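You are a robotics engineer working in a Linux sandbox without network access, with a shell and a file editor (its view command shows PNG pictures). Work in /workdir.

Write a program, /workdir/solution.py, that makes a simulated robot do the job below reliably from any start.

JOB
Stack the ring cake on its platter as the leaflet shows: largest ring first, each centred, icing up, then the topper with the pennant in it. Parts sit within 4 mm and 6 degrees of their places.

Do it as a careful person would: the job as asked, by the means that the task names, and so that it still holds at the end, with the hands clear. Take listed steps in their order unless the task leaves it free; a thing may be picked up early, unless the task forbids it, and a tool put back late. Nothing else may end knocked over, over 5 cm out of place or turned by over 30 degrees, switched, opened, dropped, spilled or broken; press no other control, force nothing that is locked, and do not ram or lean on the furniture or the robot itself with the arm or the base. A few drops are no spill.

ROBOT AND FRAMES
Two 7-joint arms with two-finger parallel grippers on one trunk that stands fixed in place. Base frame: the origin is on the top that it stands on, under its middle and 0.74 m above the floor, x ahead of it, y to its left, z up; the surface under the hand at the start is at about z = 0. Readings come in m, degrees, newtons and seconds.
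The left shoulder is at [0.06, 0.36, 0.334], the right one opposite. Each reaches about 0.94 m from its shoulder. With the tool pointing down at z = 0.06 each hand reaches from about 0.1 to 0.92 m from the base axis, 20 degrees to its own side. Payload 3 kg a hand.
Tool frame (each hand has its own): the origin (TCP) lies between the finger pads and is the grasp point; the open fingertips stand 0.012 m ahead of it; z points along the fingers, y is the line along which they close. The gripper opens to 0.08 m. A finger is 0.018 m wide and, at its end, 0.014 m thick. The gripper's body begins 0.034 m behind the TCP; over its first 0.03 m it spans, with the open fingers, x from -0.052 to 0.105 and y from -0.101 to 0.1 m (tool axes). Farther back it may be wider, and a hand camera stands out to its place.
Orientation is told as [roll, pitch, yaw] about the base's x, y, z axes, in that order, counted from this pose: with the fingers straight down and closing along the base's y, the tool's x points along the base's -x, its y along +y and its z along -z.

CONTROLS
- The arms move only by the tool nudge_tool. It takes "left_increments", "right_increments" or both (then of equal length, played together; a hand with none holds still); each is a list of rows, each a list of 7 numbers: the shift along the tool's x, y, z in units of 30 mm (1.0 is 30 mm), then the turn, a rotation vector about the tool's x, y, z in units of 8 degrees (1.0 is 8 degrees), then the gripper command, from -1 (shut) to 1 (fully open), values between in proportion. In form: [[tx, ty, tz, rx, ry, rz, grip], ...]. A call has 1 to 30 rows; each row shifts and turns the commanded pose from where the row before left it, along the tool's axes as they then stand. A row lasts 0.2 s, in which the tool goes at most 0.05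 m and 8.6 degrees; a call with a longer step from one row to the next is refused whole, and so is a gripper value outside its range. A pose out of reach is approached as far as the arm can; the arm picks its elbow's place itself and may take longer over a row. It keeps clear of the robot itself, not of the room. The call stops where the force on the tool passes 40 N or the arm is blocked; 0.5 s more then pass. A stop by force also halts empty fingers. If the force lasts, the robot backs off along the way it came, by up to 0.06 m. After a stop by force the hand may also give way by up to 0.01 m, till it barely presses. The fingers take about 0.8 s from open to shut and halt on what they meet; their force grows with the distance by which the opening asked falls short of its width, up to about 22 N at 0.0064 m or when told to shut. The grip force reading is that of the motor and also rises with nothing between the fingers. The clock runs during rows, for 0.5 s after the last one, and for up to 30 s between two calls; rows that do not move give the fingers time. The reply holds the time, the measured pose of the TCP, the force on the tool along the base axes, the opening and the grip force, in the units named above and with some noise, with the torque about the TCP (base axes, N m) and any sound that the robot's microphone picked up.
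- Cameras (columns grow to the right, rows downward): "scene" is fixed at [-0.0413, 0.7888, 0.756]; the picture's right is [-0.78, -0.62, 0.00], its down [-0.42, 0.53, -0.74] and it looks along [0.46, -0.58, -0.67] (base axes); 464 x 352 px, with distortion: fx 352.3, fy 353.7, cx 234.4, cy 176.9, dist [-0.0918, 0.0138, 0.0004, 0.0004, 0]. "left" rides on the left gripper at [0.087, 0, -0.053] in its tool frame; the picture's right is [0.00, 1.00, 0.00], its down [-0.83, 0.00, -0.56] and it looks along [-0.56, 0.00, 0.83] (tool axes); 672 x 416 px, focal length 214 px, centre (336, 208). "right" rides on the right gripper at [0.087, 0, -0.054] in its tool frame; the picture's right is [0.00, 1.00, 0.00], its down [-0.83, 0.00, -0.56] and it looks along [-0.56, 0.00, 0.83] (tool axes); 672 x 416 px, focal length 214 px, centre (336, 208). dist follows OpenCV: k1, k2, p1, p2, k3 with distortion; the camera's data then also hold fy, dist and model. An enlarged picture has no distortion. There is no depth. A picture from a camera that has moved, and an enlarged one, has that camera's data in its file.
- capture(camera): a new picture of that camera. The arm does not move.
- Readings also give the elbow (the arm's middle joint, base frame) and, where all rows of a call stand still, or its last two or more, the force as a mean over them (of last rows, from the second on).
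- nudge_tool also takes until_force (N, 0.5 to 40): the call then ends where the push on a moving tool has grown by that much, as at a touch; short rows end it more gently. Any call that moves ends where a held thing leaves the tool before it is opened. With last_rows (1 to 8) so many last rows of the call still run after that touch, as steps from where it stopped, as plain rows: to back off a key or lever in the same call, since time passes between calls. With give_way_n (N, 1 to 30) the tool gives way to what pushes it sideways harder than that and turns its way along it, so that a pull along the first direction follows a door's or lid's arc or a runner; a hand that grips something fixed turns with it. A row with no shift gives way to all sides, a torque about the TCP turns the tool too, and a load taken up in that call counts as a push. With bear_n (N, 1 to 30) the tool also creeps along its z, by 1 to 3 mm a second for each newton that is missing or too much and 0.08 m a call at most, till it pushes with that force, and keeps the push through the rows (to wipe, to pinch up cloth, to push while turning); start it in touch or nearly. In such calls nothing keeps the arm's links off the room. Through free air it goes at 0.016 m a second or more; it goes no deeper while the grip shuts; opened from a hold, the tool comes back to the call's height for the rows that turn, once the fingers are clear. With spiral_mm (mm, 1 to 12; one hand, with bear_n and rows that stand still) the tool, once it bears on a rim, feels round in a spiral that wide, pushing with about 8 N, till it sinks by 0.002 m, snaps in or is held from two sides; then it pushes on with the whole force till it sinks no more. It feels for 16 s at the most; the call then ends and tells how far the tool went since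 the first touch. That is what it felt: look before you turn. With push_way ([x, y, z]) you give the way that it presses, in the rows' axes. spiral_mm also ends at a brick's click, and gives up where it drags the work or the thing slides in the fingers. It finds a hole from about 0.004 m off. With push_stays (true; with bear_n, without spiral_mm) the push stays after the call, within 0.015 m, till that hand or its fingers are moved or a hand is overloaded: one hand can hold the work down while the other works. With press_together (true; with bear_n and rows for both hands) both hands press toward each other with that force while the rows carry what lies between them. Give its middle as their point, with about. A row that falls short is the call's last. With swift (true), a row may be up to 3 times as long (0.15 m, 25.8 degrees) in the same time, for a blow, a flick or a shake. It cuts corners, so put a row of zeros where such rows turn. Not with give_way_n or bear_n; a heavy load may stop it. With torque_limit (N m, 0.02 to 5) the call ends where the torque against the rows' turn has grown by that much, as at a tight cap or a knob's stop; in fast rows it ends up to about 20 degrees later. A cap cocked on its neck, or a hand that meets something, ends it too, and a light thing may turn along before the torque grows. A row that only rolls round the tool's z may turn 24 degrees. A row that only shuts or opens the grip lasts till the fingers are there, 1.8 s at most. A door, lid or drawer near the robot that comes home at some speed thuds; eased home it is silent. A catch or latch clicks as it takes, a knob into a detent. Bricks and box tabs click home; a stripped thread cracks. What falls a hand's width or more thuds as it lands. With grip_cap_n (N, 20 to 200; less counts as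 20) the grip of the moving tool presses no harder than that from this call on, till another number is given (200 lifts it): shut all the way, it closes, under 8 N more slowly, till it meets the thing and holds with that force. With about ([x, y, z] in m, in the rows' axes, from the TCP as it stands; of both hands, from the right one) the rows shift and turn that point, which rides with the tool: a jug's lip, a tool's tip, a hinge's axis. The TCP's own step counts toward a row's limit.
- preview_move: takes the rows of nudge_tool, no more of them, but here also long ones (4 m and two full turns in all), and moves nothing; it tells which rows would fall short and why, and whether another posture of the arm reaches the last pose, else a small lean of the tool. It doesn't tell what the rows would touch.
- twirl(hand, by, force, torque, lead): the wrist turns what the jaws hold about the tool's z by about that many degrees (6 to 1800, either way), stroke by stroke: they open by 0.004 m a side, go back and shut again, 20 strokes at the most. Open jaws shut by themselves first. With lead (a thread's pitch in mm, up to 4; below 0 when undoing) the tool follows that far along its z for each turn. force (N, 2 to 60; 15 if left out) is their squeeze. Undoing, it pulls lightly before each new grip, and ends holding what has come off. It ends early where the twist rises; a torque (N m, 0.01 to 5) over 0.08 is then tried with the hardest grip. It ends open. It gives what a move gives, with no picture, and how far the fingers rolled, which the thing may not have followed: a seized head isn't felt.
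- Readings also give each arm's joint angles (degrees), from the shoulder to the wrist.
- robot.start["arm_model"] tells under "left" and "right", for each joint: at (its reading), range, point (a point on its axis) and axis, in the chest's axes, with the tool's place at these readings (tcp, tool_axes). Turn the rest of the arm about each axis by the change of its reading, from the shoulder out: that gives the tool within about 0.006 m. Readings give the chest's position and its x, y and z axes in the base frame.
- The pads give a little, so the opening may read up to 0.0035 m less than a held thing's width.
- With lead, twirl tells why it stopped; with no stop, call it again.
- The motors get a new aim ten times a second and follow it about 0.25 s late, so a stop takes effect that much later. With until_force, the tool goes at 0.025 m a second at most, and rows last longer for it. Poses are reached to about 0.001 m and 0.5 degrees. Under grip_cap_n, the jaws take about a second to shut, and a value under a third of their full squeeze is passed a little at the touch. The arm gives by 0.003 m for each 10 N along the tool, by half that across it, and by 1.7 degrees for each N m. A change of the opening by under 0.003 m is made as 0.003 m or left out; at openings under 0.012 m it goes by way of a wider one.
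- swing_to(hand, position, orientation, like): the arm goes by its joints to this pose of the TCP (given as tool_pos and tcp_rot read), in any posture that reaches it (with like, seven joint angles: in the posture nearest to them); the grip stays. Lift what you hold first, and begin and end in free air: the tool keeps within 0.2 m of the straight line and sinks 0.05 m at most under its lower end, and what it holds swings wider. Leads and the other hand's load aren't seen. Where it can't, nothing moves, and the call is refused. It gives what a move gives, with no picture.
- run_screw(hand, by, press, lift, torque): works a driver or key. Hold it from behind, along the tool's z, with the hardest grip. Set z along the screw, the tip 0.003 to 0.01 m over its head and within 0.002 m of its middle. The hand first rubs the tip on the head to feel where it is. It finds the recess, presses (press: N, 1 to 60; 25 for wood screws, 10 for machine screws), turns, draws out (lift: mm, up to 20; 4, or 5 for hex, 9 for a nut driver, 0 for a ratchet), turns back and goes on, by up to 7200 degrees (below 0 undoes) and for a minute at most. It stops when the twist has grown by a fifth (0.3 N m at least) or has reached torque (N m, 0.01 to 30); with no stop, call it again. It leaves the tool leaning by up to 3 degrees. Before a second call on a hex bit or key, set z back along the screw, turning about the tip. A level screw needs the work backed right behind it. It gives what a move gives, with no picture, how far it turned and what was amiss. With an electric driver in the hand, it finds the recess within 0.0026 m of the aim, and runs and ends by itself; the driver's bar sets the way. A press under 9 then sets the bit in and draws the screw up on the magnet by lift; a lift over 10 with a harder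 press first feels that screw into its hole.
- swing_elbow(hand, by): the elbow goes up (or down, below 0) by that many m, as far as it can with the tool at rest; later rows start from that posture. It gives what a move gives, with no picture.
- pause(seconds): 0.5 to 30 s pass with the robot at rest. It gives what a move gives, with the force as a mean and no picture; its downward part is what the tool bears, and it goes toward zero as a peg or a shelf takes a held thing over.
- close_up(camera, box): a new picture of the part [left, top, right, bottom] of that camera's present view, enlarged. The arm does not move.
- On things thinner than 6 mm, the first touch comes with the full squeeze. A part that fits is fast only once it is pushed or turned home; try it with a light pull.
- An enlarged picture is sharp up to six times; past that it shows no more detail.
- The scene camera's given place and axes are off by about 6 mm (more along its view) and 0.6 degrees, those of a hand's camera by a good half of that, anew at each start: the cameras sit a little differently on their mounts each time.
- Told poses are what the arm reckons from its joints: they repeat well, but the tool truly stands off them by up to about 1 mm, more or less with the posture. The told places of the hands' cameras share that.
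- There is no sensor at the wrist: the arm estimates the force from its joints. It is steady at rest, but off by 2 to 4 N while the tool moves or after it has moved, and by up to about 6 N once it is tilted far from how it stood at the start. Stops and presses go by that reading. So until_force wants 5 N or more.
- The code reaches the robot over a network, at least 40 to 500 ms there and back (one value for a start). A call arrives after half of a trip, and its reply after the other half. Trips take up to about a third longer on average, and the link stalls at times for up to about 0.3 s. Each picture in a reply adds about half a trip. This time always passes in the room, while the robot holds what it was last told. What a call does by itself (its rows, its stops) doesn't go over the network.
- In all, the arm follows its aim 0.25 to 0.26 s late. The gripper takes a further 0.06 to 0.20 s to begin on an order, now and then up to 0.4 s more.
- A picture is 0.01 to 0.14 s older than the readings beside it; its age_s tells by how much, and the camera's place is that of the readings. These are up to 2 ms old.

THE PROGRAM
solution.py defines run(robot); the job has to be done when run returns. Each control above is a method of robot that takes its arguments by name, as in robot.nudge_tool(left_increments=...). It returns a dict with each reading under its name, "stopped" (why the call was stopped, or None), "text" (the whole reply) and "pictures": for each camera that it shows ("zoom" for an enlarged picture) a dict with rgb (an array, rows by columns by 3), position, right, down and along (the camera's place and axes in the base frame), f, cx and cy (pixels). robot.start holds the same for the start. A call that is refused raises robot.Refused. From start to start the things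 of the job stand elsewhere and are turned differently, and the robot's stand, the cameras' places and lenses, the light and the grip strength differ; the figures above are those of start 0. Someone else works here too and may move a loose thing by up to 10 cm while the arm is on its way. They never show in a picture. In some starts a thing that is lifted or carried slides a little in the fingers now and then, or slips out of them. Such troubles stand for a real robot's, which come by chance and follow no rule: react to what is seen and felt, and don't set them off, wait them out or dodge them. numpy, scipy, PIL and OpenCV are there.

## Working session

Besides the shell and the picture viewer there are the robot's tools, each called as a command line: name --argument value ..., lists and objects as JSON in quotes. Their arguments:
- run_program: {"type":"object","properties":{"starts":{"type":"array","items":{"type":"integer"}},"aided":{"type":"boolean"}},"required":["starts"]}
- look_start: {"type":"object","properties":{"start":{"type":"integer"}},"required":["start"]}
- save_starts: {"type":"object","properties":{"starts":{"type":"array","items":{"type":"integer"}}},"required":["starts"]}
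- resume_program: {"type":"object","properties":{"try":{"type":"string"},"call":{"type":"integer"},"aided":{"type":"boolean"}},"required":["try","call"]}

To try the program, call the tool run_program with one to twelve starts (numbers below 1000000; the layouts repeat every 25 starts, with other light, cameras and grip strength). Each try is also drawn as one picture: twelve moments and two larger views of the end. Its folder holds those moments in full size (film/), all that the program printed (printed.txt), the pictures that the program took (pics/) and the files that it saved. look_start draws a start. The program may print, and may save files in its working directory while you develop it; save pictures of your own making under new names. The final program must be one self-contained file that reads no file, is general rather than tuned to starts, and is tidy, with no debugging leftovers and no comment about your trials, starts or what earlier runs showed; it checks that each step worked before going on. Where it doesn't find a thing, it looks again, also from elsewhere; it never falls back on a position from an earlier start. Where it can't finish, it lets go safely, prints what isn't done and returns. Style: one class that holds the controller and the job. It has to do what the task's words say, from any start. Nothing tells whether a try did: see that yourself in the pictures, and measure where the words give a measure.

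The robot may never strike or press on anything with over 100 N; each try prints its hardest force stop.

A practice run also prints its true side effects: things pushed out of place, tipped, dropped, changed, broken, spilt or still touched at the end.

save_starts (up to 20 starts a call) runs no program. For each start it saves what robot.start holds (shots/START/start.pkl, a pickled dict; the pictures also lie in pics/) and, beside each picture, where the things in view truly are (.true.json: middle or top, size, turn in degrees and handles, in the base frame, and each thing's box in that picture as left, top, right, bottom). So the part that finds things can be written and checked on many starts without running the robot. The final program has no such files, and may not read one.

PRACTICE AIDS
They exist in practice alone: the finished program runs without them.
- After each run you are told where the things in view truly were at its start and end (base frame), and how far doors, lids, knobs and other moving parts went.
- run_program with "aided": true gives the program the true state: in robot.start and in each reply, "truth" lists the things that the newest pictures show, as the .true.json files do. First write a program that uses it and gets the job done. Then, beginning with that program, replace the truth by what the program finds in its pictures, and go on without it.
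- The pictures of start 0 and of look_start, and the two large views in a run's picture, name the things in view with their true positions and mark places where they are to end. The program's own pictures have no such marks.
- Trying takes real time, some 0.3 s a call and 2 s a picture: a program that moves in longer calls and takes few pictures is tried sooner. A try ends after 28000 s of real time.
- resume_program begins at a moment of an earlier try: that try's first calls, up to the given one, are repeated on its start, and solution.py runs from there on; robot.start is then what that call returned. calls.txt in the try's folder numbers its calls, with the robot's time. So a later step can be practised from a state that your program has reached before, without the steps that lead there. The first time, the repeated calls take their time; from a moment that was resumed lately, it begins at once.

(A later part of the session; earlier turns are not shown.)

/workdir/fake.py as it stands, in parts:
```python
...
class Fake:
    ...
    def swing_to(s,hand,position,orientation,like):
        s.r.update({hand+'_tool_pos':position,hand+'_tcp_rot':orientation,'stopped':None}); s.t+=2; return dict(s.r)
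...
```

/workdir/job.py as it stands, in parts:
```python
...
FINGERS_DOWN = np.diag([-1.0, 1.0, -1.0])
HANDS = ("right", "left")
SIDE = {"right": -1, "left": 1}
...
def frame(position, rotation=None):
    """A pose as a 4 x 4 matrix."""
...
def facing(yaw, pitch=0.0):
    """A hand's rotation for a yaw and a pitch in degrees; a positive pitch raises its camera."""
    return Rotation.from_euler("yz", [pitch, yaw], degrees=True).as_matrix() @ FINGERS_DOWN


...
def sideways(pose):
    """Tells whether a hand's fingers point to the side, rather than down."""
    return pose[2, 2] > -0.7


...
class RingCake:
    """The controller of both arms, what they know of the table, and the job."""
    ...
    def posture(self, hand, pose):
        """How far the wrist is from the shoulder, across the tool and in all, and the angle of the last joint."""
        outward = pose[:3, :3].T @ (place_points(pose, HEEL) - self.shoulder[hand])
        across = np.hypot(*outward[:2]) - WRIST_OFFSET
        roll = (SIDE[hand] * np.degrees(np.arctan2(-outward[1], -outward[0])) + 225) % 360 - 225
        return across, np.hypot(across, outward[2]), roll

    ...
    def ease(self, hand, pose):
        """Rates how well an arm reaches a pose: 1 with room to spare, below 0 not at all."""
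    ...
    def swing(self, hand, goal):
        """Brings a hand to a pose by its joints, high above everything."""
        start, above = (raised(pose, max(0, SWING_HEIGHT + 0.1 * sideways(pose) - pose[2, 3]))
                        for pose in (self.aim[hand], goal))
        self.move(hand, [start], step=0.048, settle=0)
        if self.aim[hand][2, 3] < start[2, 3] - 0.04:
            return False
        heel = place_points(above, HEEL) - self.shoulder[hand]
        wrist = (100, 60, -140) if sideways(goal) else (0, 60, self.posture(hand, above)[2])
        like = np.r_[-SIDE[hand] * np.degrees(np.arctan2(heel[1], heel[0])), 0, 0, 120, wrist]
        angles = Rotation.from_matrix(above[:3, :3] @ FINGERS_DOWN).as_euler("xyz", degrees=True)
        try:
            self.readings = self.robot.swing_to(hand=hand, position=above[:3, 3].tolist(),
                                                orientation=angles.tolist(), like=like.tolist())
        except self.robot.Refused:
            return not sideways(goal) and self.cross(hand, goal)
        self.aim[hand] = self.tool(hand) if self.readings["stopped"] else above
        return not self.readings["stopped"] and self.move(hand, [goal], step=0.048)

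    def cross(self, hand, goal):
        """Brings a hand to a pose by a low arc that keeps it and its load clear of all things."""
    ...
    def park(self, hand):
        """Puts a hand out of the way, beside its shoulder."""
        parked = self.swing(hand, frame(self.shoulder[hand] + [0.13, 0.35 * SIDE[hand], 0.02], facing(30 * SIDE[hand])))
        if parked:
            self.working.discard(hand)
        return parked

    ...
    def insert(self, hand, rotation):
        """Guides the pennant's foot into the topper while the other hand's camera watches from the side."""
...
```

```bash
cd /workdir && sed -n 920,1307p job.py
```

```text
                score += 0.5 * (name not in RINGS and drop_yaw == yaw)
                if score > best_score:
                    best, best_score = (hand, self.grasp(name, yaw, pitch), release), score
        return best

    def plan_detour(self, name):
        """Chooses how to bring a fallen part to the open middle of the board, turned handily for the next grip.

        A part that is pinched askew swings square to the jaws, and needs room for that. A topper that stands
        on its head is set down at a slant, so that it comes to lie.
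        """
        best, best_score, pose, balls = None, -np.inf, self.things[name], self.obstacles(name)
        heading, inverted = np.degrees(np.arctan2(pose[1, 2], pose[0, 2])), pose[2, 2] < -0.8
        if name == "topper":
            heights, back, period, pitches = (0.0105,), 0.003, 90, (0, -12) if inverted else (0, -12, 12, 25)
        else:
            heights, back, period, pitches = (0.044, 0.028, 0.012), 0.01, 180, (0, -6, 6)
        for hand, yaw, pitch, height in product(HANDS, range(0, 360, 10), pitches, heights):
            rotation = facing(heading + yaw, pitch)
            point = place_points(pose, height * UP) - (back + FINGER_HALF * abs(rotation[2, 0])) * rotation[:, 2]
            grasp = frame(point, rotation)
            grip = np.linalg.inv(pose) @ grasp
            ease = min(self.ease(hand, grasp), self.ease(hand, raised(grasp, 0.05)))
            if ease <= 0 or self.wide_enough(name, grip) > 0.08:
                continue
            boxes = self.hand_boxes(self.wide_enough(name, grip))
            room = min(self.clearance(raised(grasp, z), boxes, balls) for z in (0, 0.03, 0.07))
            askew = 0 if inverted else (yaw / period + 0.5) % 1 - 0.5
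            squared = frame(point, turn(np.radians(askew * period) * UP)) @ frame(-point) @ pose
            loaded = self.hand_boxes(0, (name, np.linalg.inv(grasp) @ squared))
            room = min(room, self.clearance(grasp, loaded, balls) + 0.002)
            for aside in range(-80, 81, 40) if room > 0.001 else ():
                turned = facing(85 + aside + yaw, 44 if inverted else pitch)
                release = frame([*self.board.mean(0) + [0, -0.15], point[2]], turned)
                score = ease + self.ease(hand, release) + 3 * min(room / 0.008, 1) - 4 * abs(askew)
                score += 20 * height - abs(pitch) / 30 - abs(aside) / 100
                if self.ease(hand, release) > 0 and score > best_score:
                    best, best_score = (hand, grip, release), score
        return best

    def plan_sweep(self, name):
        """Chooses a hand and a level stroke of its shut fingertips that pushes a part into the open."""
        best, best_score, pose = None, -np.inf, self.things[name]
        middle = place_points(pose, (0.042 if name == "pennant" else 0.01) * UP)
        boxes, balls, others = self.hand_boxes(0), self.obstacles(), self.obstacles(name)
        offsets = sorted(np.arange(-0.027, 0.028, 0.003), key=abs)
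        for heading, yaw, pitch in product(range(0, 360, 10), range(0, 360, 90), (0, -16)):
            way, aside = facing(heading).T[:2]
            rotation = facing(heading + yaw, pitch)
            tip = np.r_[middle[:2], BOARD_HEIGHT + FINGER_HALF * abs(rotation[2, 0])]
            for offset in offsets:
                stroke = [frame(tip + along * way + offset * aside - TIP_AHEAD * rotation[:, 2], rotation)
                          for along in np.linspace(-0.065, 0.035, 5)]
                if all(self.clearance(place, boxes, others) > 0.002 for place in stroke) and all(
                        self.clearance(raised(stroke[0], z), boxes, balls) > 0.002 for z in (0, 0.03, 0.07)):
                    break
            else:
                continue
            pushed = self.hand_boxes(0, (name, np.linalg.inv(stroke[1]) @ pose))
            freed = min(self.clearance(place, pushed, others) for place in stroke[3:])
            for hand in HANDS:
                ease = min(self.ease(hand, stroke[0]), self.ease(hand, stroke[-1]))
                score = ease + min(freed / 0.01, 1) - 200 * abs(offset) - 3 * way @ pose[:3, 2] * (name == "pennant")
                score -= 10 * np.linalg.norm(stroke[-1][:2, 3] - self.board.mean(0))
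                if ease > 0 and freed > -0.002 and score > best_score:
                    best, best_score = (hand, stroke[0], 0.1 * way), score
        return best

    # ------------------------------------------------------------------ handling

    def pinch(self, hand, hold):
        """Closes the fingers lightly on a soft ring, waits till they are at rest, and tells whether they press on it.

        Fingers that stand off the opening asked correct it with a jerk, so the opening that they reach is asked next.
        """
        asked, calm = hold, 0
        for _ in range(10):
            width, force = self.set_opening(hand, asked)
            pressing = abs(width - hold) < 0.0022 and force > 0.6 and not self.readings["stopped"]
            calm = calm + 1 if pressing and abs(width - asked) < 0.0007 else 0
            if calm == 2:
                break
            if pressing:
                asked = width
        return pressing

    def take_hold(self, hand, name):
        """Closes the fingers on a thing, or spreads them in a large ring, and tells whether they met it."""
        hold = self.grip_plan(name)[1]
        if name not in RINGS:
            return self.set_opening(hand, hold)[0] > hold + 0.003
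        if name in SMALL_RINGS:
            return self.pinch(hand, hold)
        for asked in (hold, min(hold + 0.0031, 0.08)):
            if asked - self.set_opening(hand, asked)[0] > 0.001:
                return True
        return False

    def let_go(self, hand, name):
        """Frees the fingers and draws the hand back."""
        if self.held[hand]:
            self.things[name] = self.tool(hand) @ self.held[hand][1]
        self.held[hand] = None
        free, width = self.grip_plan(name)[0], self.readings[hand + "_gripper_width"]
        self.set_opening(hand, free if name in RINGS else max(free, min(width + 0.015, 0.06)))
        way = -self.aim[hand][:3, 2] if sideways(self.aim[hand]) else UP
        self.move(hand, [frame(0.04 * way) @ self.aim[hand]], step=0.015)

    def lower(self, hand, path, step=0.002):
        """Lowers the hand gently. Returns by how much it fell short, as when it touched something."""
        self.move(hand, path, step=step, until_force=5)
        return self.aim[hand][2, 3] - path[-1][2, 3]

    def see_held(self, hand):
        """Returns the pose of the held ring or topper in the tool's frame, or None if it is not seen there."""
        name, held = self.held[hand]
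        pose = self.tool(hand) @ held
        view = self.look(hand, place_points(pose, 0.015 * UP), 2.5) if name == "topper" else self.look(hand)
        squeeze = np.eye(4)
        if name in SMALL_RINGS:
            squeeze[:3, :3] += (view.opening * 1000 / name - 1) * np.outer(held[1, :3], held[1, :3])
        fits = [self.fit([view], {name: (raised(pose, -slide) @ squeeze, (0.002, give, 0.03))}, 0.005)
                for slide, give in ((0, 0), (0.005, 0.003), (0.011, 0.003))]
        shares = np.array([fit[1][name] for fit in fits])
        best = np.argmax(shares + [0.08, 0, 0])
        seen = np.linalg.inv(view.tool) @ fits[best][0][name] @ np.linalg.inv(squeeze)
        slide = np.linalg.norm((seen - held)[:3, 3])
        if shares[best] < 0.4 or slide > 0.014:
            return None
        if name in RINGS and slide < 0.002:
            seen[:3, 3] = held[:3, 3]
        return seen if shares[best] > 0.75 or (shares[best] > 0.6 and slide > 0.003) else held

    def check_hold(self, hand):
        """Tells whether the hand still has its load, by touch and by sight, and notes how it lies in the fingers."""
        name, held = self.held[hand]
        felt = self.feels_hold(hand)
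        seen = self.see_held(hand) if name != "pennant" else None
        if felt or (seen is not None and seen is not held):
            self.held[hand] = (name, held if seen is None else seen)
            return True
        self.upset = True
        self.let_go(hand, name)
        return False

    def pick(self, hand, name, grip):
        """Takes a thing, after two more looks at it on the way down. Fails if it has moved or isn't held well."""
        self.opening[hand] = self.wide_enough(name, grip)
        guide = "platter" if name in self.stack else name
        for height in (0.075, 0.03):
            before = self.things[name]
            above = raised(before @ grip, height)
            if not (self.travel(hand, above) if height > 0.05 else self.move(hand, [above])):
                return False
            small = guide in ("topper", "pennant")
            view = self.look(hand, place_points(before, 0.035 * UP), 2) if small else self.look(hand)
            if not self.see(view, guide) or np.linalg.norm((self.things[name] - before)[:3, 3]) > 0.006:
                return False
        grasp = self.things[name] @ grip
        self.move(hand, [raised(grasp, 0.024)], settle=0)
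        if name == "pennant" and not upright(self.things[name]):
            short = self.lower(hand, [raised(grasp, 0.004), raised(grasp, -0.004)], 0.0015) - 0.008
            self.move(hand, [raised(self.aim[hand], -0.0007)])
        else:
            short = self.lower(hand, [grasp], 0.003)
        if short > 0.002 or not self.take_hold(hand, name):
            self.let_go(hand, name)
            return False
        held = np.linalg.inv(self.tool(hand)) @ self.things[name]
        held[1, 3] = 0  # the fingers centre what they hold
        self.held[hand] = (name, held)
        if name in self.stack:
            self.stack.remove(name)
        self.move(hand, [raised(grasp, 0.03)], step=0.012)
        if self.check_hold(hand) and name in RINGS and np.linalg.norm((self.held[hand][1] - held)[:3, 3]) > 0.004:
            self.set_down(hand, grasp)
        return self.held[hand] is not None

    def set_down(self, hand, release):
        """Sets the load down on what lies below the given pose of the hand."""
        name = self.held[hand][0]
        above = raised(release, 0.03)
        if self.swing(hand, above) if sideways(self.aim[hand]) else self.cross(hand, above):
            self.lower(hand, [raised(release, 0.001)])
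        self.let_go(hand, name)

    def sweep(self, hand, start, stroke):
        """Feels for the board with shut fingers and strokes gently along it, just clear of it."""
        self.opening[hand], self.upset = 0, True
        if self.travel(hand, raised(start, 0.07)) and self.lower(hand, [raised(start, 0.004)], 0.004) < 0.002:
            self.lower(hand, [raised(start, -0.003)], 0.001)
            self.move(hand, [raised(self.aim[hand], 0.0015)])
            self.move(hand, [frame(stroke) @ self.aim[hand]], step=0.004, until_force=7)
        self.move(hand, [raised(self.aim[hand], 0.05)])

    def over_seat(self, hand, rotation, gap):
        """The pose of the hand in which what it holds stands upright, that far above its seat."""
        name, held = self.held[hand]
        rotation = turn(np.cross(rotation @ held[:3, 2], UP)) @ rotation
        return frame(self.seat(name)[:3, 3] + gap * UP - rotation @ held[:3, 3], rotation)

    def carry(self, hand, rotation):
        """Brings the load over its seat, and looks from there whether the platter is still where it was."""
        name = self.held[hand][0]
        gap = {"topper": PEG_LENGTH, "pennant": SOCKET_DEPTH + 0.006}.get(name, 0) + 0.014
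        for _ in range(4):
            goal, before = self.over_seat(hand, rotation, gap), self.things["platter"]
            route = self.swing if sideways(goal) else self.cross
            if not route(hand, goal) or (name == "topper" and not self.check_hold(hand)):
                return False
            if not sideways(goal) and not self.see(self.look(hand), "platter"):
                self.move(hand, [raised(goal, 0.08)])
                if not self.spot("platter", [self.look(hand)]):
                    return False
            elif np.linalg.norm(self.things["platter"] - before) < 0.004:
                return self.feels_hold(hand)
        return False

    def put(self, hand, rotation):
        """Lowers a ring or the topper onto its seat and lets go once it is down."""
        name = self.held[hand][0]
        gaps = (PEG_LENGTH + 0.006, 0.0012) if name == "topper" else (0.008, 0.0023 if name > 80 else 0.0033)
        path = [frame(SIGHT_BIAS * rotation[:, 0] * [1, 1, 0]) @ self.over_seat(hand, rotation, gap) for gap in gaps]
        if self.lower(hand, path, 0.003) > 0.002:
            self.move(hand, [raised(path[0], 0.008)])
            return False
        self.let_go(hand, name)
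        return True

    def sight_pennant(self, hand, guesses):
        """Measures the pennant against the topper with the cameras of both hands."""
        point = self.things["topper"][:3, 3] + 0.06 * UP
        views = [self.look(hand, point + 0.015 * UP, 1.3 if sideways(self.aim[hand]) else 2),
                 self.look(OTHER[hand], point, 3.5)]
        topper = self.fit(views, {"topper": (self.things["topper"], (0.003, 0.002, 0.02))}, 0.005)[0]["topper"]
        base = {"topper": (topper, (0.002, 0.002, 0.02))}
        fits = [self.fit(views, {**base, "pennant": (guess, (0.002, 0.002, 0.04))}, 0.002) for guess in guesses]
        poses, share, _ = max(fits, key=lambda fit: fit[1]["pennant"])
        if min(share.values()) < 0.5:
            return None
        self.things["topper"] = poses["topper"]
        return self.follow_flag(views, poses["pennant"])

    def insert(self, hand, rotation):
        """Guides the pennant's foot into the topper while the other hand's camera watches from the side."""
        watcher, turned = OTHER[hand], facing(135 * SIDE[hand], -37)
        eye = self.things["topper"][:3, 3] + 0.04 * UP - 0.26 * turned @ [-0.56, 0, 0.83]
        self.working.add(watcher)
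        if not self.cross(watcher, frame(eye - turned @ CAMERA, turned)):
            return False
        aside = np.cross(rotation[:, 1], UP)
        offsets = [y * aside - z * UP for y in (0, -0.003, 0.003) for z in np.arange(-0.003, 0.016, 0.003)]
        for attempt in range(6):
            expected = self.tool(hand) @ self.held[hand][1]
            pose = self.sight_pennant(hand, [frame(offset) @ expected for offset in offsets])
            if pose is None or not self.feels_hold(hand):
                return False
            self.held[hand] = ("pennant", np.linalg.inv(self.tool(hand)) @ pose)
            miss = pose[:3, 3] - place_points(self.things["topper"], TOPPER_HEIGHT * UP)
            if miss[2] < 0.005 and np.hypot(*miss[:2]) < 0.0006 + 0.0002 * attempt:
                break
            squared = frame(self.aim[hand][:3, 3], self.held[hand][1][:3, :3].T)  # the flag points to the right
            if pose[0, 0] > 0.7 and not sideways(squared) and self.ease(hand, squared) > 0:
                rotation = squared[:3, :3]
            lag = (self.aim[hand] - self.tool(hand))[:3, 3] * [1, 1, 0] * (miss[2] < 0.005)
            path = [frame(lag) @ self.over_seat(hand, rotation, SOCKET_DEPTH + gap) for gap in (0.01, 0.003)]
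            self.move(hand, path, step=0.003)
            offsets = [-z * UP for z in np.arange(0, 0.01, 0.003)]
        else:
            return False
        if self.lower(hand, [raised(self.aim[hand], 0.002 - SOCKET_DEPTH - miss[2])]) > 0.008:
            self.move(hand, [self.over_seat(hand, rotation, SOCKET_DEPTH + 0.02)], step=0.01)
            return False
        self.let_go(hand, "pennant")
        return True

    # ------------------------------------------------------------------ the job

    def see_seated(self, name):
        """Looks for a part on top of the cake, and notes its pose if it is there."""
        seat = self.seat(name)
        if name == "pennant":
            guess = frame(seat[:3, 3], self.things[name][:3, :3])
            pose = self.sight_pennant(self.hand, [guess]) if len(self.working) == 2 else None
            self.things[name] = guess if pose is None else pose
            return pose is not None
        self.things[name], self.undermined = seat, False
        view = self.look_down(self.hand, seat[:3, 3], max(0.3, seat[2, 3] + 0.2))
        shifts = np.vstack([[0, 0, 0], circle(0.015, 0, 8), circle(0.03, 0, 12)])
        if not view or not (self.see(view, "platter") or self.spot("platter", [view])):
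            return False
        if not self.see(view, name, shifts if name in RINGS else shifts[:1]):
            return False
        if name in RINGS and self.off_centre(self.things[name]) < 0.006:
            view, pose = self.enlarge(view, name)
            sunk = pose[2, 3] < seat[2, 3] - RING_HEIGHT / 2
            self.things[name] = frame([*pose[:2, 3], seat[2, 3] - sunk * RING_HEIGHT], seat[:3, :3])
            self.undermined = sunk or not self.hole_is_clear(view, name, pose)
            self.icing_up = self.shows_icing(view, name, pose)
        return True

    def check(self, name):
        """Finds a part anew, on the cake if it was last over it, and tells whether it sits in its place."""
        if self.off_centre(self.things[name]) < OVER_CAKE:
            if name not in self.stack:
                self.stack.append(name)
            if self.see_seated(name):
                pose, beneath = self.things[name], self.things[("platter", *PARTS)[PARTS.index(name)]]
                level = pose[2, 2] > np.cos(np.radians(5)) and abs((pose - self.seat(name))[2, 3]) < 0.003
                centred = name == "pennant" or self.off_centre(pose) < 0.003
                return level and centred and np.hypot(*(pose - beneath)[:2, 3]) < 0.0033 and not self.undermined
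            self.stack.remove(name)
        if not self.find(name):
            del self.things[name]
        return False

    def install(self, name, hand, grip, release):
        """Takes a part and brings it to its seat or to a spot on the board; what can't be placed is put back."""
        if not self.pick(hand, name, grip):
            return
        if self.off_centre(release @ np.linalg.inv(grip)) > OVER_CAKE:
            self.upset = True
            self.set_down(hand, release)
            return
        for _ in range(3):
            deliver = self.insert if name == "pennant" else self.put
            if (self.carry(hand, release[:3, :3]) and deliver(hand, release[:3, :3])) or not self.held[hand]:
                return
            if not self.feels_hold(hand) and not self.check_hold(hand):
                return
            if OTHER[hand] in self.working:
                self.park(OTHER[hand])
        self.set_down(hand, self.things[name] @ grip)
        self.find("platter")
        self.upset = True

    def attempt(self, name):
        """Does the next thing that brings a part nearer to its seat."""
        if name in RINGS[1:] and name not in self.stack:
            self.find_turn(name)
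        pose = self.things[name]
        plan = self.plan(name) or (not upright(pose) and name not in RINGS and self.plan_detour(name))
        if plan:
            self.install(name, *plan)
        elif name not in self.stack and (name in RINGS or not upright(pose)):
            plan = self.plan_sweep(name)
            if plan:
                self.sweep(*plan)

    def build(self):
        """Installs the parts in their order, and steps back if the one beneath has been upset."""
        attempts = dict.fromkeys(PARTS, 0)
        while self.done < len(PARTS):
            name = PARTS[self.done]
            attempts[name] += 1
            if attempts[name] > 10 or not (name in self.things or self.find(name)):
                return
            self.upset = False
            self.attempt(name)
            if self.check(name):
                if not self.icing_up:
                    print(f"The ring of {name} mm lies icing down, and the hands cannot turn it over.")
                    return
                self.done += 1
            elif self.upset and self.done and name not in self.stack and not self.check(PARTS[self.done - 1]):
                self.done -= 1

    def run(self):
        """Does the job, leaves the hands empty and clear, and tells what is not done."""
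        try:
            if self.survey():
                self.build()
        except self.robot.Refused as refusal:
            print(f"The robot refused a call: {refusal}")
        for hand, load in self.held.items():
            if load:
                self.set_down(hand, self.things[load[0]] @ np.linalg.inv(load[1]))
        for hand in sorted(self.working):
            self.park(hand)
        self.travel("left", frame(self.shoulder["left"] + [0.42, 0.15, 0.02], facing(0)))  # leaves the cake in view
        left = [f"ring of {name} mm" if name in RINGS else name for name in PARTS[self.done:]]
        if not left and self.off_centre(self.things["topper"]) > 0.004:
            left = ["the top of the cake, which has shifted"]
        print("Not in place: " + ", ".join(left) if left else "The cake is stacked, with topper and pennant.")


def run(robot):
    RingCake(robot).run()
```

```bash
cd /workdir && cut -c1-260 runs/065_start234/out.txt | head -70; cat stub.sh; cat t48.py; cat rep.sh
```

```text
   SPOT pennant False 0.57 [0.485, 0.14, 0.046] tilt 3 yaw -90.0 6
   SPOT pennant True 0.57 3.4,0.0,1.0 12
   SPOT pennant True 0.54 0.0,-1.1,1.0 20
   check pennant FAIL 185.8,-42.7,-169.0 true 185.0,-41.5,-22.0 3 719.0
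PLAN pennant ('right', ([0.485, 0.157, 0.075], 90, 0), ([0.299, 0.2, 0.244], 90, 0)) 719.0 20
   see pennant 0.70 -0.6,-0.7,1.0 
   see pennant 0.75 -0.3,-0.6,1.0 
   grip 0.0 0.0061 32.2 z 0.0752 
   ! 748.2 nudge_tool None thud 
   INJECT pennant [0.4312, 0.1698, 0.1851] call 31
   LOST pennant [0.4316, 0.1701, 0.2252] 765.3
   SPOT pennant True 0.99 FALLEN mid [0.452, 0.103, 0.008] tilt 91 head -47 | [0.453, 0.102, 0.007] tilt 89 yaw -136.0 49
   SPOT pennant True 0.99 FALLEN mid [0.452, 0.103, 0.008] tilt 89 head -46 | [0.453, 0.102, 0.007] tilt 89 yaw -136.0 57
   check pennant FAIL 137.3,-53.9,-164.7 true 153.0,-79.5,-25.0 89 791.8
   see platter 0.82 -0.5,0.6,0.0 
   see topper 0.85 0.2,0.8,1.0 
   check topper  -0.3,0.2,0.0 true -1.0,0.0,142.0 0 807.6
PLAN pennant ('right', ([0.469, 0.112, 0.021], -46, 15), ([0.305, 0.191, 0.22], 120, 75)) 807.6 61
   see pennant 1.00 FALLEN mid [0.452, 0.103, 0.008] tilt 90 head -46 | [0.453, 0.102, 0.007] tilt 89 yaw -136.0 
   see pennant 1.00 FALLEN mid [0.452, 0.103, 0.008] tilt 90 head -46 | [0.453, 0.102, 0.007] tilt 89 yaw -136.0 
   ! 829.4 nudge_tool stopped in row 19 (right hand): the force on the tool changed by as much as was asked; the commanded pose now  None 
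   SHORT 4.2 [-0.6, -0.1, 1.5]
   grip 0.0 0.0044 31.8 z 0.0202 
   REFUSED swing_to {'hand': 'right', 'position': [0.3048103534425094, 0.19107234358880526, 0.42000000000000004], 'orientation': [0.03226936460667774, -75.13559551009894, 119.96882030448461], 'like': [47.595147348117706, 0.0, 0.0, 120.0, 100.0, 60.0, -140.0]} 
   REFUSED swing_to {'hand': 'right', 'position': [0.3048103534425094, 0.19107234358880526, 0.42000000000000004], 'orientation': [0.03226936460667774, -75.13559551009894, 119.96882030448461], 'like': [47.595147348117706, 0.0, 0.0, 120.0, 100.0, 60.0, -140.0]} 
   REFUSED swing_to {'hand': 'right', 'position': [0.3048103534425094, 0.19107234358880526, 0.42000000000000004], 'orientation': [0.03226936460667774, -75.13559551009894, 119.96882030448461], 'like': [47.595147348117706, 0.0, 0.0, 120.0, 100.0, 60.0, -140.0]} 
   SPOT platter True 0.82 -0.6,0.6,0.0 85
   SPOT pennant True 1.00 FALLEN mid [0.453, 0.102, 0.008] tilt 92 head -47 | [0.454, 0.102, 0.007] tilt 89 yaw -136.0 91
   SPOT pennant True 0.98 FALLEN mid [0.453, 0.102, 0.008] tilt 90 head -47 | [0.454, 0.102, 0.007] tilt 89 yaw -136.0 99
   check pennant FAIL 138.5,-55.3,-163.5 true 154.0,-79.5,-25.0 89 889.6
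   see platter 0.87 -0.5,-0.3,0.0 
   see topper 0.89 0.3,-0.2,1.0 
   check topper  -0.1,0.1,0.0 true -1.0,0.0,142.0 0 905.1
PLAN pennant ('right', ([0.47, 0.111, 0.021], -47, 16), ([0.305, 0.19, 0.22], 120, 75)) 905.1 103
   see pennant 1.00 FALLEN mid [0.453, 0.102, 0.008] tilt 90 head -46 | [0.454, 0.102, 0.007] tilt 89 yaw -136.0 
   see pennant 1.00 FALLEN mid [0.453, 0.102, 0.008] tilt 90 head -46 | [0.454, 0.102, 0.007] tilt 89 yaw -136.0 
   ! 923.3 nudge_tool stopped in row 20 (right hand): the force on the tool changed by as much as was asked; the commanded pose now  None 
   SHORT 3.7 [-0.3, -1.5, 0.0]
   grip 0.0 0.0042 31.8 z 0.0209 
   ! 929.7 nudge_tool None thud 
   INJECT pennant [0.4691, 0.1096, 0.2758] call 115
   LOST pennant [0.4687, 0.1096, 0.3153] 946.8
   SPOT pennant True 1.00 FALLEN mid [0.452, 0.105, 0.008] tilt 90 head -59 | [0.452, 0.104, 0.007] tilt 89 yaw -148.0 131
   SPOT pennant True 0.97 FALLEN mid [0.452, 0.104, 0.009] tilt 91 head -59 | [0.452, 0.104, 0.007] tilt 89 yaw -148.0 139
   check pennant FAIL 146.2,-49.6,-162.8 true 152.0,-77.5,-25.0 89 968.3
   see platter 0.86 -0.2,-0.2,0.0 
   see topper 0.95 -0.4,-0.1,1.0 
   check topper  -0.2,0.1,0.0 true 0.0,0.0,142.0 0 983.8
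PLAN pennant None 983.8 143
DETOUR pennant ('right', ([0.468, 0.113, 0.019], 131, 0), ([0.359, -0.055, 0.019], -5, 0)) 983.8 143
   see pennant 1.00 FALLEN mid [0.453, 0.103, 0.01] tilt 88 head -58 | [0.452, 0.104, 0.007] tilt 89 yaw -148.0 
   see pennant 1.00 FALLEN mid [0.453, 0.103, 0.01] tilt 87 head -58 | [0.452, 0.104, 0.007] tilt 89 yaw -148.0 
   ! 1000.0 nudge_tool stopped in row 21 (right hand): the force on the tool changed by as much as was asked; the commanded pose now  None 
   SHORT 3.3 [-1.0, -0.8, 2.1]
   grip 0.0 0.0044 31.5 z 0.0215 
   ! 1013.5 nudge_tool stopped in row 16 (right hand): the force on the tool changed by as much as was asked; the commanded pose now  None 
   SHORT 2.6 [-0.1, -1.8, 0.2]
   SPOT pennant True 1.00 FALLEN mid [0.365, -0.037, 0.009] tilt 89 head 175 | [0.366, -0.037, 0.007] tilt 89 yaw 85.0 162
   SPOT pennant True 0.99 FALLEN mid [0.365, -0.037, 0.008] tilt 90 head 175 | [0.366, -0.037, 0.007] tilt 89 yaw 85.0 170
   check pennant FAIL 106.6,-259.2,-164.5 true 66.0,-218.5,-25.0 89 1037.3
   see platter 0.85 -0.6,-0.0,0.0 
   see topper 0.82 -1.2,0.0,1.0 
   check topper  -0.6,0.0,0.0 true 0.0,0.0,142.0 0 1054.4
PLAN pennant ('right', ([0.359, -0.054, 0.021], 175, 15), ([0.305, 0.19, 0.22], 120, 75)) 1054.4 174
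   see pennant 1.00 FALLEN mid [0.366, -0.037, 0.008] tilt 89 head 175 | [0.366, -0.037, 0.007] tilt 89 yaw 85.0 
   see pennant 1.00 FALLEN mid [0.366, -0.037, 0.008] tilt 89 head 175 | [0.366, -0.037, 0.007] tilt 89 yaw 85.0 
   ! 1071.0 nudge_tool stopped in row 18 (right hand): the force on the tool changed by as much as was asked; the commanded pose now  None 
   SHORT 4.1 [-1.9, -0.8, 0.7]
   grip 0.0 0.0046 32.1 z 0.0207 
   sight 0.97 ('1.6,-3.5,23.5', [-0.4, 1.3], '-0.6,-0.4,0.0', 'yaw 33', 31.0, 2)
cat > /workdir/solution.py <<F
import sys; sys.path.insert(0,"/workdir")
import dev
def run(robot):
    dev.Dev.at=$1
    dev.run(robot,{'pennant':1},[('060_start236',459,'pennant'),('060_start234',421,'pennant')])
F
import glob,re,sys,os,numpy as np
# split each try into attempts by its pictures; list those that are out of the ordinary
for d in sorted(glob.glob('runs/%s_*'%sys.argv[1])):
    C=[l.split() for l in open(d+'/calls.txt')]; s=''.join({'nudge_tool':'n','swing_to':'s','capture':'c','close_up':'z','pause':'P'}[c[3]] for c in C)
    pics=sorted(f[:-4] for f in os.listdir(d+'/pics') if f.endswith('.png'))[3:]; idx=[i for i,x in enumerate(s) if x in 'cz']
    assert len(pics)==len(idx),(len(pics),len(idx))
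    out=[]
    for m in re.finditer(r'n{1,2}cn*P+n*c?|c(?=n+sn+c(?!z)n+sn+cz)',s):
        k=max(j for j,i in enumerate(idx) if i<m.end()); out.append('%s@%ss:%s'%('PAUSE' if 'P' in m[0] else 'refind',C[m.start()][1].split('.')[0],pics[k]))
    print(d[5:],len(s),'zooms',s.count('z'),'pauses',s.count('P'),out)
for d in runs/$1_start*; do echo "== $d $(grep -E '^END' $d/out.txt | cut -c5-)"; grep -E "FAIL|LOST|INJECT|UNSEEN|DETOUR|SWEEP|SPOT|REFUSED|Not in|Error|would|blocked|None [0-9]" $d/out.txt | grep -v "^   !.*\(left the tool\|as was asked\)" | cut -c1-${2:-130} | head -${3:-10}; grep -E "^   held" $d/out.txt | awk '$4=="d"{split($5,a,","); if (a[3]<-2.5||a[1]*a[1]+a[2]*a[2]>6) print}' | cut -c1-80; done
```

```bash
cd /workdir && cat > exp9.py <<'E'
import sys; sys.path.insert(0,"/workdir")
import numpy as np, job
from job import *
def run(robot):
    c=RingCake(robot)
    c.cross=lambda h,g: print('   cross needed') or False
    c.park('left')
    for goalp,gy in (([0.305,0.19,0.42],120),):
        goal=frame(goalp,facing(gy,-75))
        for p in ([0.469,0.112,0.32],[0.36,-0.055,0.32],[0.25,-0.05,0.32],[0.45,-0.2,0.32]):
            for yaw in (-46,0,45,90,135,180,-110):
                s=frame(p,facing(yaw,15))
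                if c.ease('right',s)<=0: continue
                if not c.swing('right',s): print(p,yaw,'start not reached'); continue
                j=np.round(c.readings['right_joint angles']).tolist()
                ok=c.swing('right',goal)
                print(p,yaw,'roll %.0f'%c.posture('right',s)[2],j,ok,np.round(c.readings['right_joint angles']).tolist(),flush=True)
E
printf 'import sys; sys.path.insert(0,"/workdir")\nimport exp9\ndef run(robot): exp9.run(robot)\n' > solution.py; python -c "
from job import *
from scipy.spatial.transform import Rotation as R
print(R.from_matrix(facing(120,-75)@FINGERS_DOWN).as_euler('xyz',degrees=True))"
```

```text
[ 1.27222187e-14 -7.50000000e+01  1.20000000e+02]
```

run_program --starts '[234]'

```text
start 234: the program ran to its end; ended at 235 s after 95 calls; force stops 0; side effects: none; picture: runs/066_start234/film.png
truly, at the start (base frame, m): almond cake ring middle [0.44, -0.255, 0.012], turned -90.0 degrees; almond cake ring middle [0.445, -0.075, 0.012], turned -90.0 degrees; almond cake ring middle [0.51, 0.436, 0.012], turned 178.0 degrees; almond cake ring middle [0.285, 0.005, 0.012], turned -90.0 degrees; almond cake ring middle [0.31, 0.385, 0.012], turned -90.0 degrees; almond cake ring middle [0.295, -0.14, 0.012], turned -90.0 degrees; almond cake ring middle [0.29, -0.275, 0.012], turned -90.0 degrees; almond cake ring middle [0.47, 0.07, 0.012], turned -90.0 degrees; almond cake ring middle [0.465, 0.31, 0.012], turned -90.0 degrees; almond cake ring middle [0.33, 0.498, 0.012], turned -90.0 degrees; almond cake ring middle [0.44, -0.255, 0.012], turned -90.0 degrees; striped cake topper middle [0.485, 0.225, 0.029], turned -90.0 degrees; cake pennant middle [0.485, 0.14,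 0.046], turned -90.0 degrees; ring cake leaflet middle [0.63, 0.095, 0.133], turned -90.0 degrees; cake platter middle [0.3, 0.2, 0.015], turned -90.0 degrees
truly, at the end (base frame, m): almond cake ring middle [0.44, -0.255, 0.012], turned -90.0 degrees; almond cake ring middle [0.445, -0.075, 0.012], turned -90.0 degrees; almond cake ring middle [0.51, 0.436, 0.012], turned 178.0 degrees; almond cake ring middle [0.285, 0.005, 0.012], turned -90.0 degrees; almond cake ring middle [0.31, 0.385, 0.012], turned -90.0 degrees; almond cake ring middle [0.295, -0.14, 0.012], turned -90.0 degrees; almond cake ring middle [0.29, -0.275, 0.012], turned -90.0 degrees; almond cake ring middle [0.47, 0.07, 0.012], turned -90.0 degrees; almond cake ring middle [0.465, 0.31, 0.012], turned -90.0 degrees; almond cake ring middle [0.33, 0.498, 0.012], turned -90.0 degrees; almond cake ring middle [0.44, -0.255, 0.012], turned -90.0 degrees; striped cake topper middle [0.485, 0.225, 0.029], turned -90.0 degrees; cake pennant middle [0.485, 0.14, 0.046], turned -90.0 degrees; cake platter middle [0.3, 0.2, 0.015], turned -90.0 degrees; pastry board middle [0.36, 0.095, 0.013], turned -90.0 degrees
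.0] True [51.0, -2.0, 1.0, 124.0, 89.0, 64.0, -119.0]
[0.469, 0.112, 0.32] 135 roll -86 [63.0, 15.0, -11.0, 101.0, -13.0, 67.0, -77.0] True [52.0, -2.0, -0.0, 124.0, 88.0, 64.0, -119.0]
[0.469, 0.112, 0.32] 180 roll -130 [61.0, 9.0, -10.0, 111.0, -13.0, 51.0, -121.0] True [54.0, -2.0, -2.0, 124.0, 88.0, 64.0, -119.0]
[0.36, -0.055, 0.32] -46 roll 91 [29.0, -20.0, 11.0, 141.0, 21.0, 61.0, 74.0] True [46.0, -1.0, 6.0, 124.0, 88.0, 64.0, -120.0]
[0.36, -0.055, 0.32] 0 roll 46 [30.0, -14.0, 11.0, 134.0, 13.0, 72.0, 35.0] True [44.0, -2.0, 8.0, 124.0, 88.0, 64.0, -119.0]
[0.36, -0.055, 0.32] 45 roll 0 [44.0, -11.0, 1.0, 131.0, 0.0, 75.0, -0.0] True [53.0, -2.0, -2.0, 124.0, 88.0, 64.0, -119.0]
[0.36, -0.055, 0.32] 90 roll -45 [59.0, -13.0, -9.0, 134.0, -12.0, 72.0, -34.0] True [55.0, -1.0, -3.0, 124.0, 88.0, 64.0, -119.0]
[0.36, -0.055, 0.32] 135 roll -89 [50.0, -19.0, 1.0, 141.0, -17.0, 60.0, -75.0] True [52.0, -2.0, 0.0, 124.0, 88.0, 64.0, -119.0]
[0.36, -0.055, 0.32] 180 roll -133 [51.0, -25.0, -2.0, 149.0, -17.0, 47.0, -121.0] True [52.0, -2.0, 0.0, 124.0, 88.0, 64.0, -119.0]
[0.25, -0.05, 0.32] 0 roll 59 [51.0, -26.0, 2.0, 146.0, 14.0, 70.0, 46.0] True [51.0, -2.0, 1.0, 124.0, 89.0, 64.0, -119.0]
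[0.25, -0.05, 0.32] 45 roll 14 [54.0, -23.0, 3.0, 142.0, 4.0, 76.0, 10.0] True [53.0, -2.0, -1.0, 124.0, 88.0, 64.0, -119.0]
[0.25, -0.05, 0.32] 90 roll -32 [60.0, -24.0, 2.0, 143.0, -7.0, 74.0, -26.0] True [51.0, -1.0, 1.0, 124.0, 88.0, 64.0, -119.0]
[0.25, -0.05, 0.32] 135 roll -76 [65.0, -29.0, -0.0, 149.0, -16.0, 66.0, -63.0] True [51.0, -2.0, 1.0, 124.0, 88.0, 64.0, -119.0]
[0.25, -0.05, 0.32] 180 roll -120 [63.0, -36.0, 1.0, 157.0, -16.0, 54.0, -108.0] True [51.0, -2.0, 1.0, 124.0, 89.0, 64.0, -120.0]
[0.45, -0.2, 0.32] -46 roll 69 [13.0, -17.0, 4.0, 138.0, 16.0, 67.0, 55.0] True [42.0, -2.0, 9.0, 124.0, 88.0, 64.0, -119.0]
[0.45, -0.2, 0.32] 0 roll 23 [32.0, -13.0, -11.0, 132.0, 3.0, 74.0, 20.0] True [55.0, -2.0, -3.0, 124.0, 88.0, 64.0, -119.0]
[0.45, -0.2, 0.32] 45 roll -23 [14.0, -13.0, 10.0, 132.0, -3.0, 74.0, -20.0] True [36.0, -2.0, 16.0, 124.0, 89.0, 64.0, -119.0]
[0.45, -0.2, 0.32] 90 roll -68 [37.0, -17.0, -9.0, 138.0, -17.0, 67.0, -54.0] True [52.0, -2.0, -1.0, 124.0, 88.0, 64.0, -119.0]
[0.45, -0.2, 0.32] 135 roll -112 [44.0, -24.0, -16.0, 146.0, -25.0, 56.0, -92.0] True [50.0, -2.0, 2.0, 124.0, 88.0, 64.0, -119.0]
[0.45, -0.2, 0.32] 180 roll -157 [49.0, -30.0, -25.0, 152.0, -27.0, 46.0, -136.0] True [52.0, -2.0, -0.0, 124.0, 88.0, 64.0, -119.0]
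```

```bash
cd /workdir && cp job_v9.py solution.py
```

```text
(no output)
```

```bash
cd /workdir && head -8 runs/066_start234/printed.txt; grep -n "swing_to" runs/065_start234/calls.txt | sed -n 1,30p | cut -c1-220
```

```text
[0.469, 0.112, 0.32] -46 roll 95 [42.0, 14.0, 3.0, 103.0, 16.0, 64.0, 84.0] True [44.0, -2.0, 7.0, 124.0, 89.0, 64.0, -120.0]
[0.469, 0.112, 0.32] 0 roll 50 [40.0, 21.0, 8.0, 91.0, 8.0, 79.0, 44.0] True [42.0, -2.0, 9.0, 124.0, 88.0, 64.0, -119.0]
[0.469, 0.112, 0.32] 45 roll 4 [50.0, 24.0, -2.0, 85.0, 2.0, 86.0, 3.0] True [46.0, -2.0, 6.0, 124.0, 89.0, 64.0, -119.0]
[0.469, 0.112, 0.32] 90 roll -42 [61.0, 22.0, -11.0, 90.0, -5.0, 80.0, -38.0] True [51.0, -2.0, 1.0, 124.0, 89.0, 64.0, -119.0]
[0.469, 0.112, 0.32] 135 roll -86 [63.0, 15.0, -11.0, 101.0, -13.0, 67.0, -77.0] True [52.0, -2.0, -0.0, 124.0, 88.0, 64.0, -119.0]
[0.469, 0.112, 0.32] 180 roll -130 [61.0, 9.0, -10.0, 111.0, -13.0, 51.0, -121.0] True [54.0, -2.0, -2.0, 124.0, 88.0, 64.0, -119.0]
[0.36, -0.055, 0.32] -46 roll 91 [29.0, -20.0, 11.0, 141.0, 21.0, 61.0, 74.0] True [46.0, -1.0, 6.0, 124.0, 88.0, 64.0, -120.0]
[0.36, -0.055, 0.32] 0 roll 46 [30.0, -14.0, 11.0, 134.0, 13.0, 72.0, 35.0] True [44.0, -2.0, 8.0, 124.0, 88.0, 64.0, -119.0]
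2:2 3.8 s swing_to
4:4 7.0 s swing_to
8:8 13.9 s swing_to
10:10 18.0 s swing_to
14:14 25.6 s swing_to
18:18 34.9 s swing_to
22:22 42.8 s swing_to
24:24 48.3 s swing_to
28:28 57.1 s swing_to
32:32 69.7 s swing_to
49:49 97.8 s swing_to
54:54 103.1 s swing_to
59:59 110.0 s swing_to
64:64 117.3 s swing_to
81:81 143.7 s swing_to
86:86 149.0 s swing_to
91:91 159.1 s swing_to
96:96 169.1 s swing_to
98:98 173.3 s swing_to
114:114 200.4 s swing_to
119:119 205.6 s swing_to
124:124 212.2 s swing_to
129:129 222.0 s swing_to
131:131 227.7 s swing_to
147:147 253.5 s swing_to
152:152 258.8 s swing_to
157:157 266.9 s swing_to
162:162 276.9 s swing_to
164:164 280.9 s swing_to
170:170 289.0 s swing_to
```

```bash
cd /workdir && awk '$2>805 && $2<865' runs/065_start234/calls.txt | cut -c1-200; grep -n "def run" -A40 dev.py | head -80
```

```text
480 806.3 s swing_to
481 807.6 s nudge_tool
482 807.9 s capture
483 809.3 s nudge_tool
484 813.8 s swing_to
485 814.8 s nudge_tool
486 818.9 s swing_to
487 820.9 s nudge_tool
488 821.3 s close_up
489 823.0 s nudge_tool
490 823.3 s close_up
491 824.6 s nudge_tool
492 829.4 s nudge_tool
493 830.6 s nudge_tool
494 832.1 s nudge_tool
495 833.8 s nudge_tool
496 836.5 s nudge_tool
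497 840.1 s nudge_tool
498 844.1 s nudge_tool
499 845.8 s nudge_tool
500 847.4 s nudge_tool
501 849.5 s nudge_tool
502 854.6 s swing_to
503 855.6 s nudge_tool
504 860.0 s swing_to
505 861.3 s nudge_tool
506 861.6 s capture
507 863.0 s nudge_tool
117:def run(robot,inject={},cases=None):
118-    sys.stdout=open('out.txt','w',buffering=1); spy=Spy(robot); j=resumed(spy,cases) if cases else Dev(spy); j.inject=inject; j.rng=np.random.default_rng(1 if cases else int(np.asarray(robot.start['pictures']['scene']['rgb']).sum()))
119-    try: j.run()
120-    except Exception:
121-        import traceback; traceback.print_exc(file=sys.stdout)
122-    finally:
123-        try: spy.capture(camera='scene')
124-        except Exception: pass
125-        print('END',' '.join('%s:%s'%(k,','.join('%.0f'%x for x in (true(spy.T,k)-true(spy.T,'platter'))[:2,3]*1000)+('/%d'%spy.T[k]['tilt'] if spy.T[k]['tilt']>2 else '')) for k in PARTS if k in spy.T),spy.time)
126-        pickle.dump(spy.log,open('log.pkl','wb'))
```

```bash
cd /workdir && cat > exp9.py <<'E'
import sys; sys.path.insert(0,"/workdir")
import numpy as np, job
from job import *
def run(robot):
    r=robot.start
    for h in HANDS: print(h,r[h+'_tool_pos'],r[h+'_tcp_rot'],r[h+'_joint angles'],r[h+'_gripper_width'])
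    def sw(pos,ori,like=None):
        try:
            k={'like':like} if like else {}
            r=robot.swing_to(hand='right',position=pos,orientation=ori,**k); print('ok',pos,ori,like,np.round(r['right_joint angles']).tolist(),r['right_gripper_width']); return True
        except robot.Refused as e: print('refused',pos,ori,like,e); return False
    g=([0.3048,0.1911,0.42],[0.032,-75.136,119.97],[47.6,0,0,120,100,60,-140])
    if sw(*g): return
    p=list(r['right_tool_pos'])
    sw(p,[0,0,90],[50,0,0,120,0,60,-40])
    sw(*g)
E
printf 'import sys; sys.path.insert(0,"/workdir")\nimport exp9\ndef run(robot): exp9.run(robot)\n' > solution.py
```

```text
(no output)
```

resume_program --try "065_start234" --call 496 --aided true

```text
start 234: the program ran to its end; ended at 844 s after 3 calls; force stops 0; side effects: cake pennant is still touched; picture: runs/067_start234/film.png
truly, at the start (base frame, m): almond cake ring middle [0.44, -0.255, 0.012], turned -90.0 degrees; almond cake ring middle [0.445, -0.075, 0.012], turned -90.0 degrees; almond cake ring middle [0.51, 0.436, 0.012], turned 178.0 degrees; almond cake ring middle [0.285, 0.005, 0.012], turned -90.0 degrees; almond cake ring middle [0.31, 0.385, 0.012], turned -90.0 degrees; almond cake ring middle [0.295, -0.14, 0.012], turned -90.0 degrees; almond cake ring middle [0.29, -0.275, 0.012], turned -90.0 degrees; almond cake ring middle [0.47, 0.07, 0.012], turned -90.0 degrees; almond cake ring middle [0.465, 0.31, 0.012], turned -90.0 degrees; almond cake ring middle [0.33, 0.498, 0.012], turned -90.0 degrees; almond cake ring middle [0.44, -0.255, 0.012], turned -90.0 degrees; striped cake topper middle [0.485, 0.225, 0.029], turned -90.0 degrees; cake pennant middle [0.485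, 0.14, 0.046], turned -90.0 degrees; ring cake leaflet middle [0.63, 0.095, 0.133], turned -90.0 degrees; cake platter middle [0.3, 0.2, 0.015], turned -90.0 degrees
truly, at the end (base frame, m): almond cake ring middle [0.299, 0.199, 0.032], turned -30.0 degrees; almond cake ring middle [0.3, 0.199, 0.045], turned -45.0 degrees; almond cake ring middle [0.3, 0.201, 0.058], turned 119.0 degrees; almond cake ring middle [0.3, 0.2, 0.071], turned -76.0 degrees; almond cake ring middle [0.299, 0.201, 0.084], turned -121.0 degrees; almond cake ring middle [0.3, 0.199, 0.097], turned -76.0 degrees; almond cake ring middle [0.301, 0.199, 0.11], turned -60.0 degrees; almond cake ring middle [0.301, 0.2, 0.123], turned -76.0 degrees; almond cake ring middle [0.301, 0.2, 0.136], turned -122.0 degrees; almond cake ring middle [0.299, 0.2, 0.149], turned -138.0 degrees; almond cake ring middle [0.3, 0.2, 0.162], turned -34.0 degrees; striped cake topper middle [0.299, 0.2, 0.178], turned -83.0 degrees; cake pennant middle [0.318, 0.209, 0.416], turned 30.0 degrees; cake platter middle [0.3, 0.2, 0.015], turned -90.0 degrees; pastry board middle [0.36, 0.095, 0.013], turned -90.0 degrees
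right [0.4679, 0.1113, 0.3189] [3.6, 14.5, -45.0] [36.2, 11.8, 10.1, 106.9, 14.6, 58.3, 84.2] 0.0046
left [0.1898, 0.7099, 0.3536] [0.1, 0.2, 30.0] [-68.0, -32.1, -1.4, 146.7, -1.0, 65.5, -38.8] 0.0785
refused [0.3048, 0.1911, 0.42] [0.032, -75.136, 119.97] [47.6, 0, 0, 120, 100, 60, -140] it found no way there; nothing moved
ok [0.4679, 0.1113, 0.3189] [0, 0, 90] [50, 0, 0, 120, 0, 60, -40] [47.0, 14.0, 2.0, 103.0, -1.0, 64.0, -40.0] 0.0046
ok [0.3048, 0.1911, 0.42] [0.032, -75.136, 119.97] [47.6, 0, 0, 120, 100, 60, -140] [43.0, -1.0, 9.0, 124.0, 89.0, 64.0, -119.0] 0.0046
```

```bash
cd /workdir && cp job_v9.py solution.py
```

```text
(no output)
```

```bash
cd /workdir && cp job.py job_v10b.py && python - <<'E'
s=open('job.py').read()
old="""            return not sideways(goal) and self.cross(hand, goal)
"""
new="""            if not sideways(goal):
                return self.cross(hand, goal)
            halfway = frame(start[:3, 3], facing(-90 * SIDE[hand]))  # the wrist makes a long turn in two parts
            return not np.allclose(start, halfway) and self.swing(hand, halfway) and self.swing(hand, goal)
"""
assert s.count(old)==1
open('job.py','w').write(s.replace(old,new))
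E
awk 'length>120' job.py; sed -n 1,116p dev.py | grep -n "at\b\|INJECT" | head; head -3 runs/065_start234/calls.txt; grep -n "INJECT" runs/065_start234/out.txt runs/064*/out.txt
```

```text
28:    t=T[k]; c=np.array(t['centre'],float); f,tp=t['foot_top_z']
37:    """the real program, with a log of what it believes against the truth"""
38:    inject={}; at=None; count=None; rng=None; lifted=False
50:                super().nudge(h,rows); print('   INJECT',s.held[h][0],s.readings[h+'_tool_pos'],'call',len(s.robot.log)-1); super().nudge(h,[[0.]*6+[g]]*2); return 'the held thing left the tool'
55:        if ok and s.inject.get(name,0)>s.rng.random(): s.count=int(s.rng.integers(0,17)) if s.at is None else s.at; s.inject={**s.inject,name:s.inject[name]/4}
108:        ok=super().check(name); T=s.robot.T; print('   check',name,'' if ok else 'FAIL',name in s.things and mm((s.things[name]-s.seat(name))[:3,3]),'true',mm((true(T,name)-true(T,'platter'))[:3,3]),T[name]['tilt'],s.robot.time); return ok
1 0.9 s nudge_tool
2 3.8 s swing_to
3 4.9 s nudge_tool
runs/065_start234/out.txt:10:   INJECT pennant [0.4312, 0.1698, 0.1851] call 31
runs/065_start234/out.txt:41:   INJECT pennant [0.4691, 0.1096, 0.2758] call 115
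runs/064_start236/out.txt:9:   INJECT pennant [0.4717, 0.162, 0.1322] call 31
```

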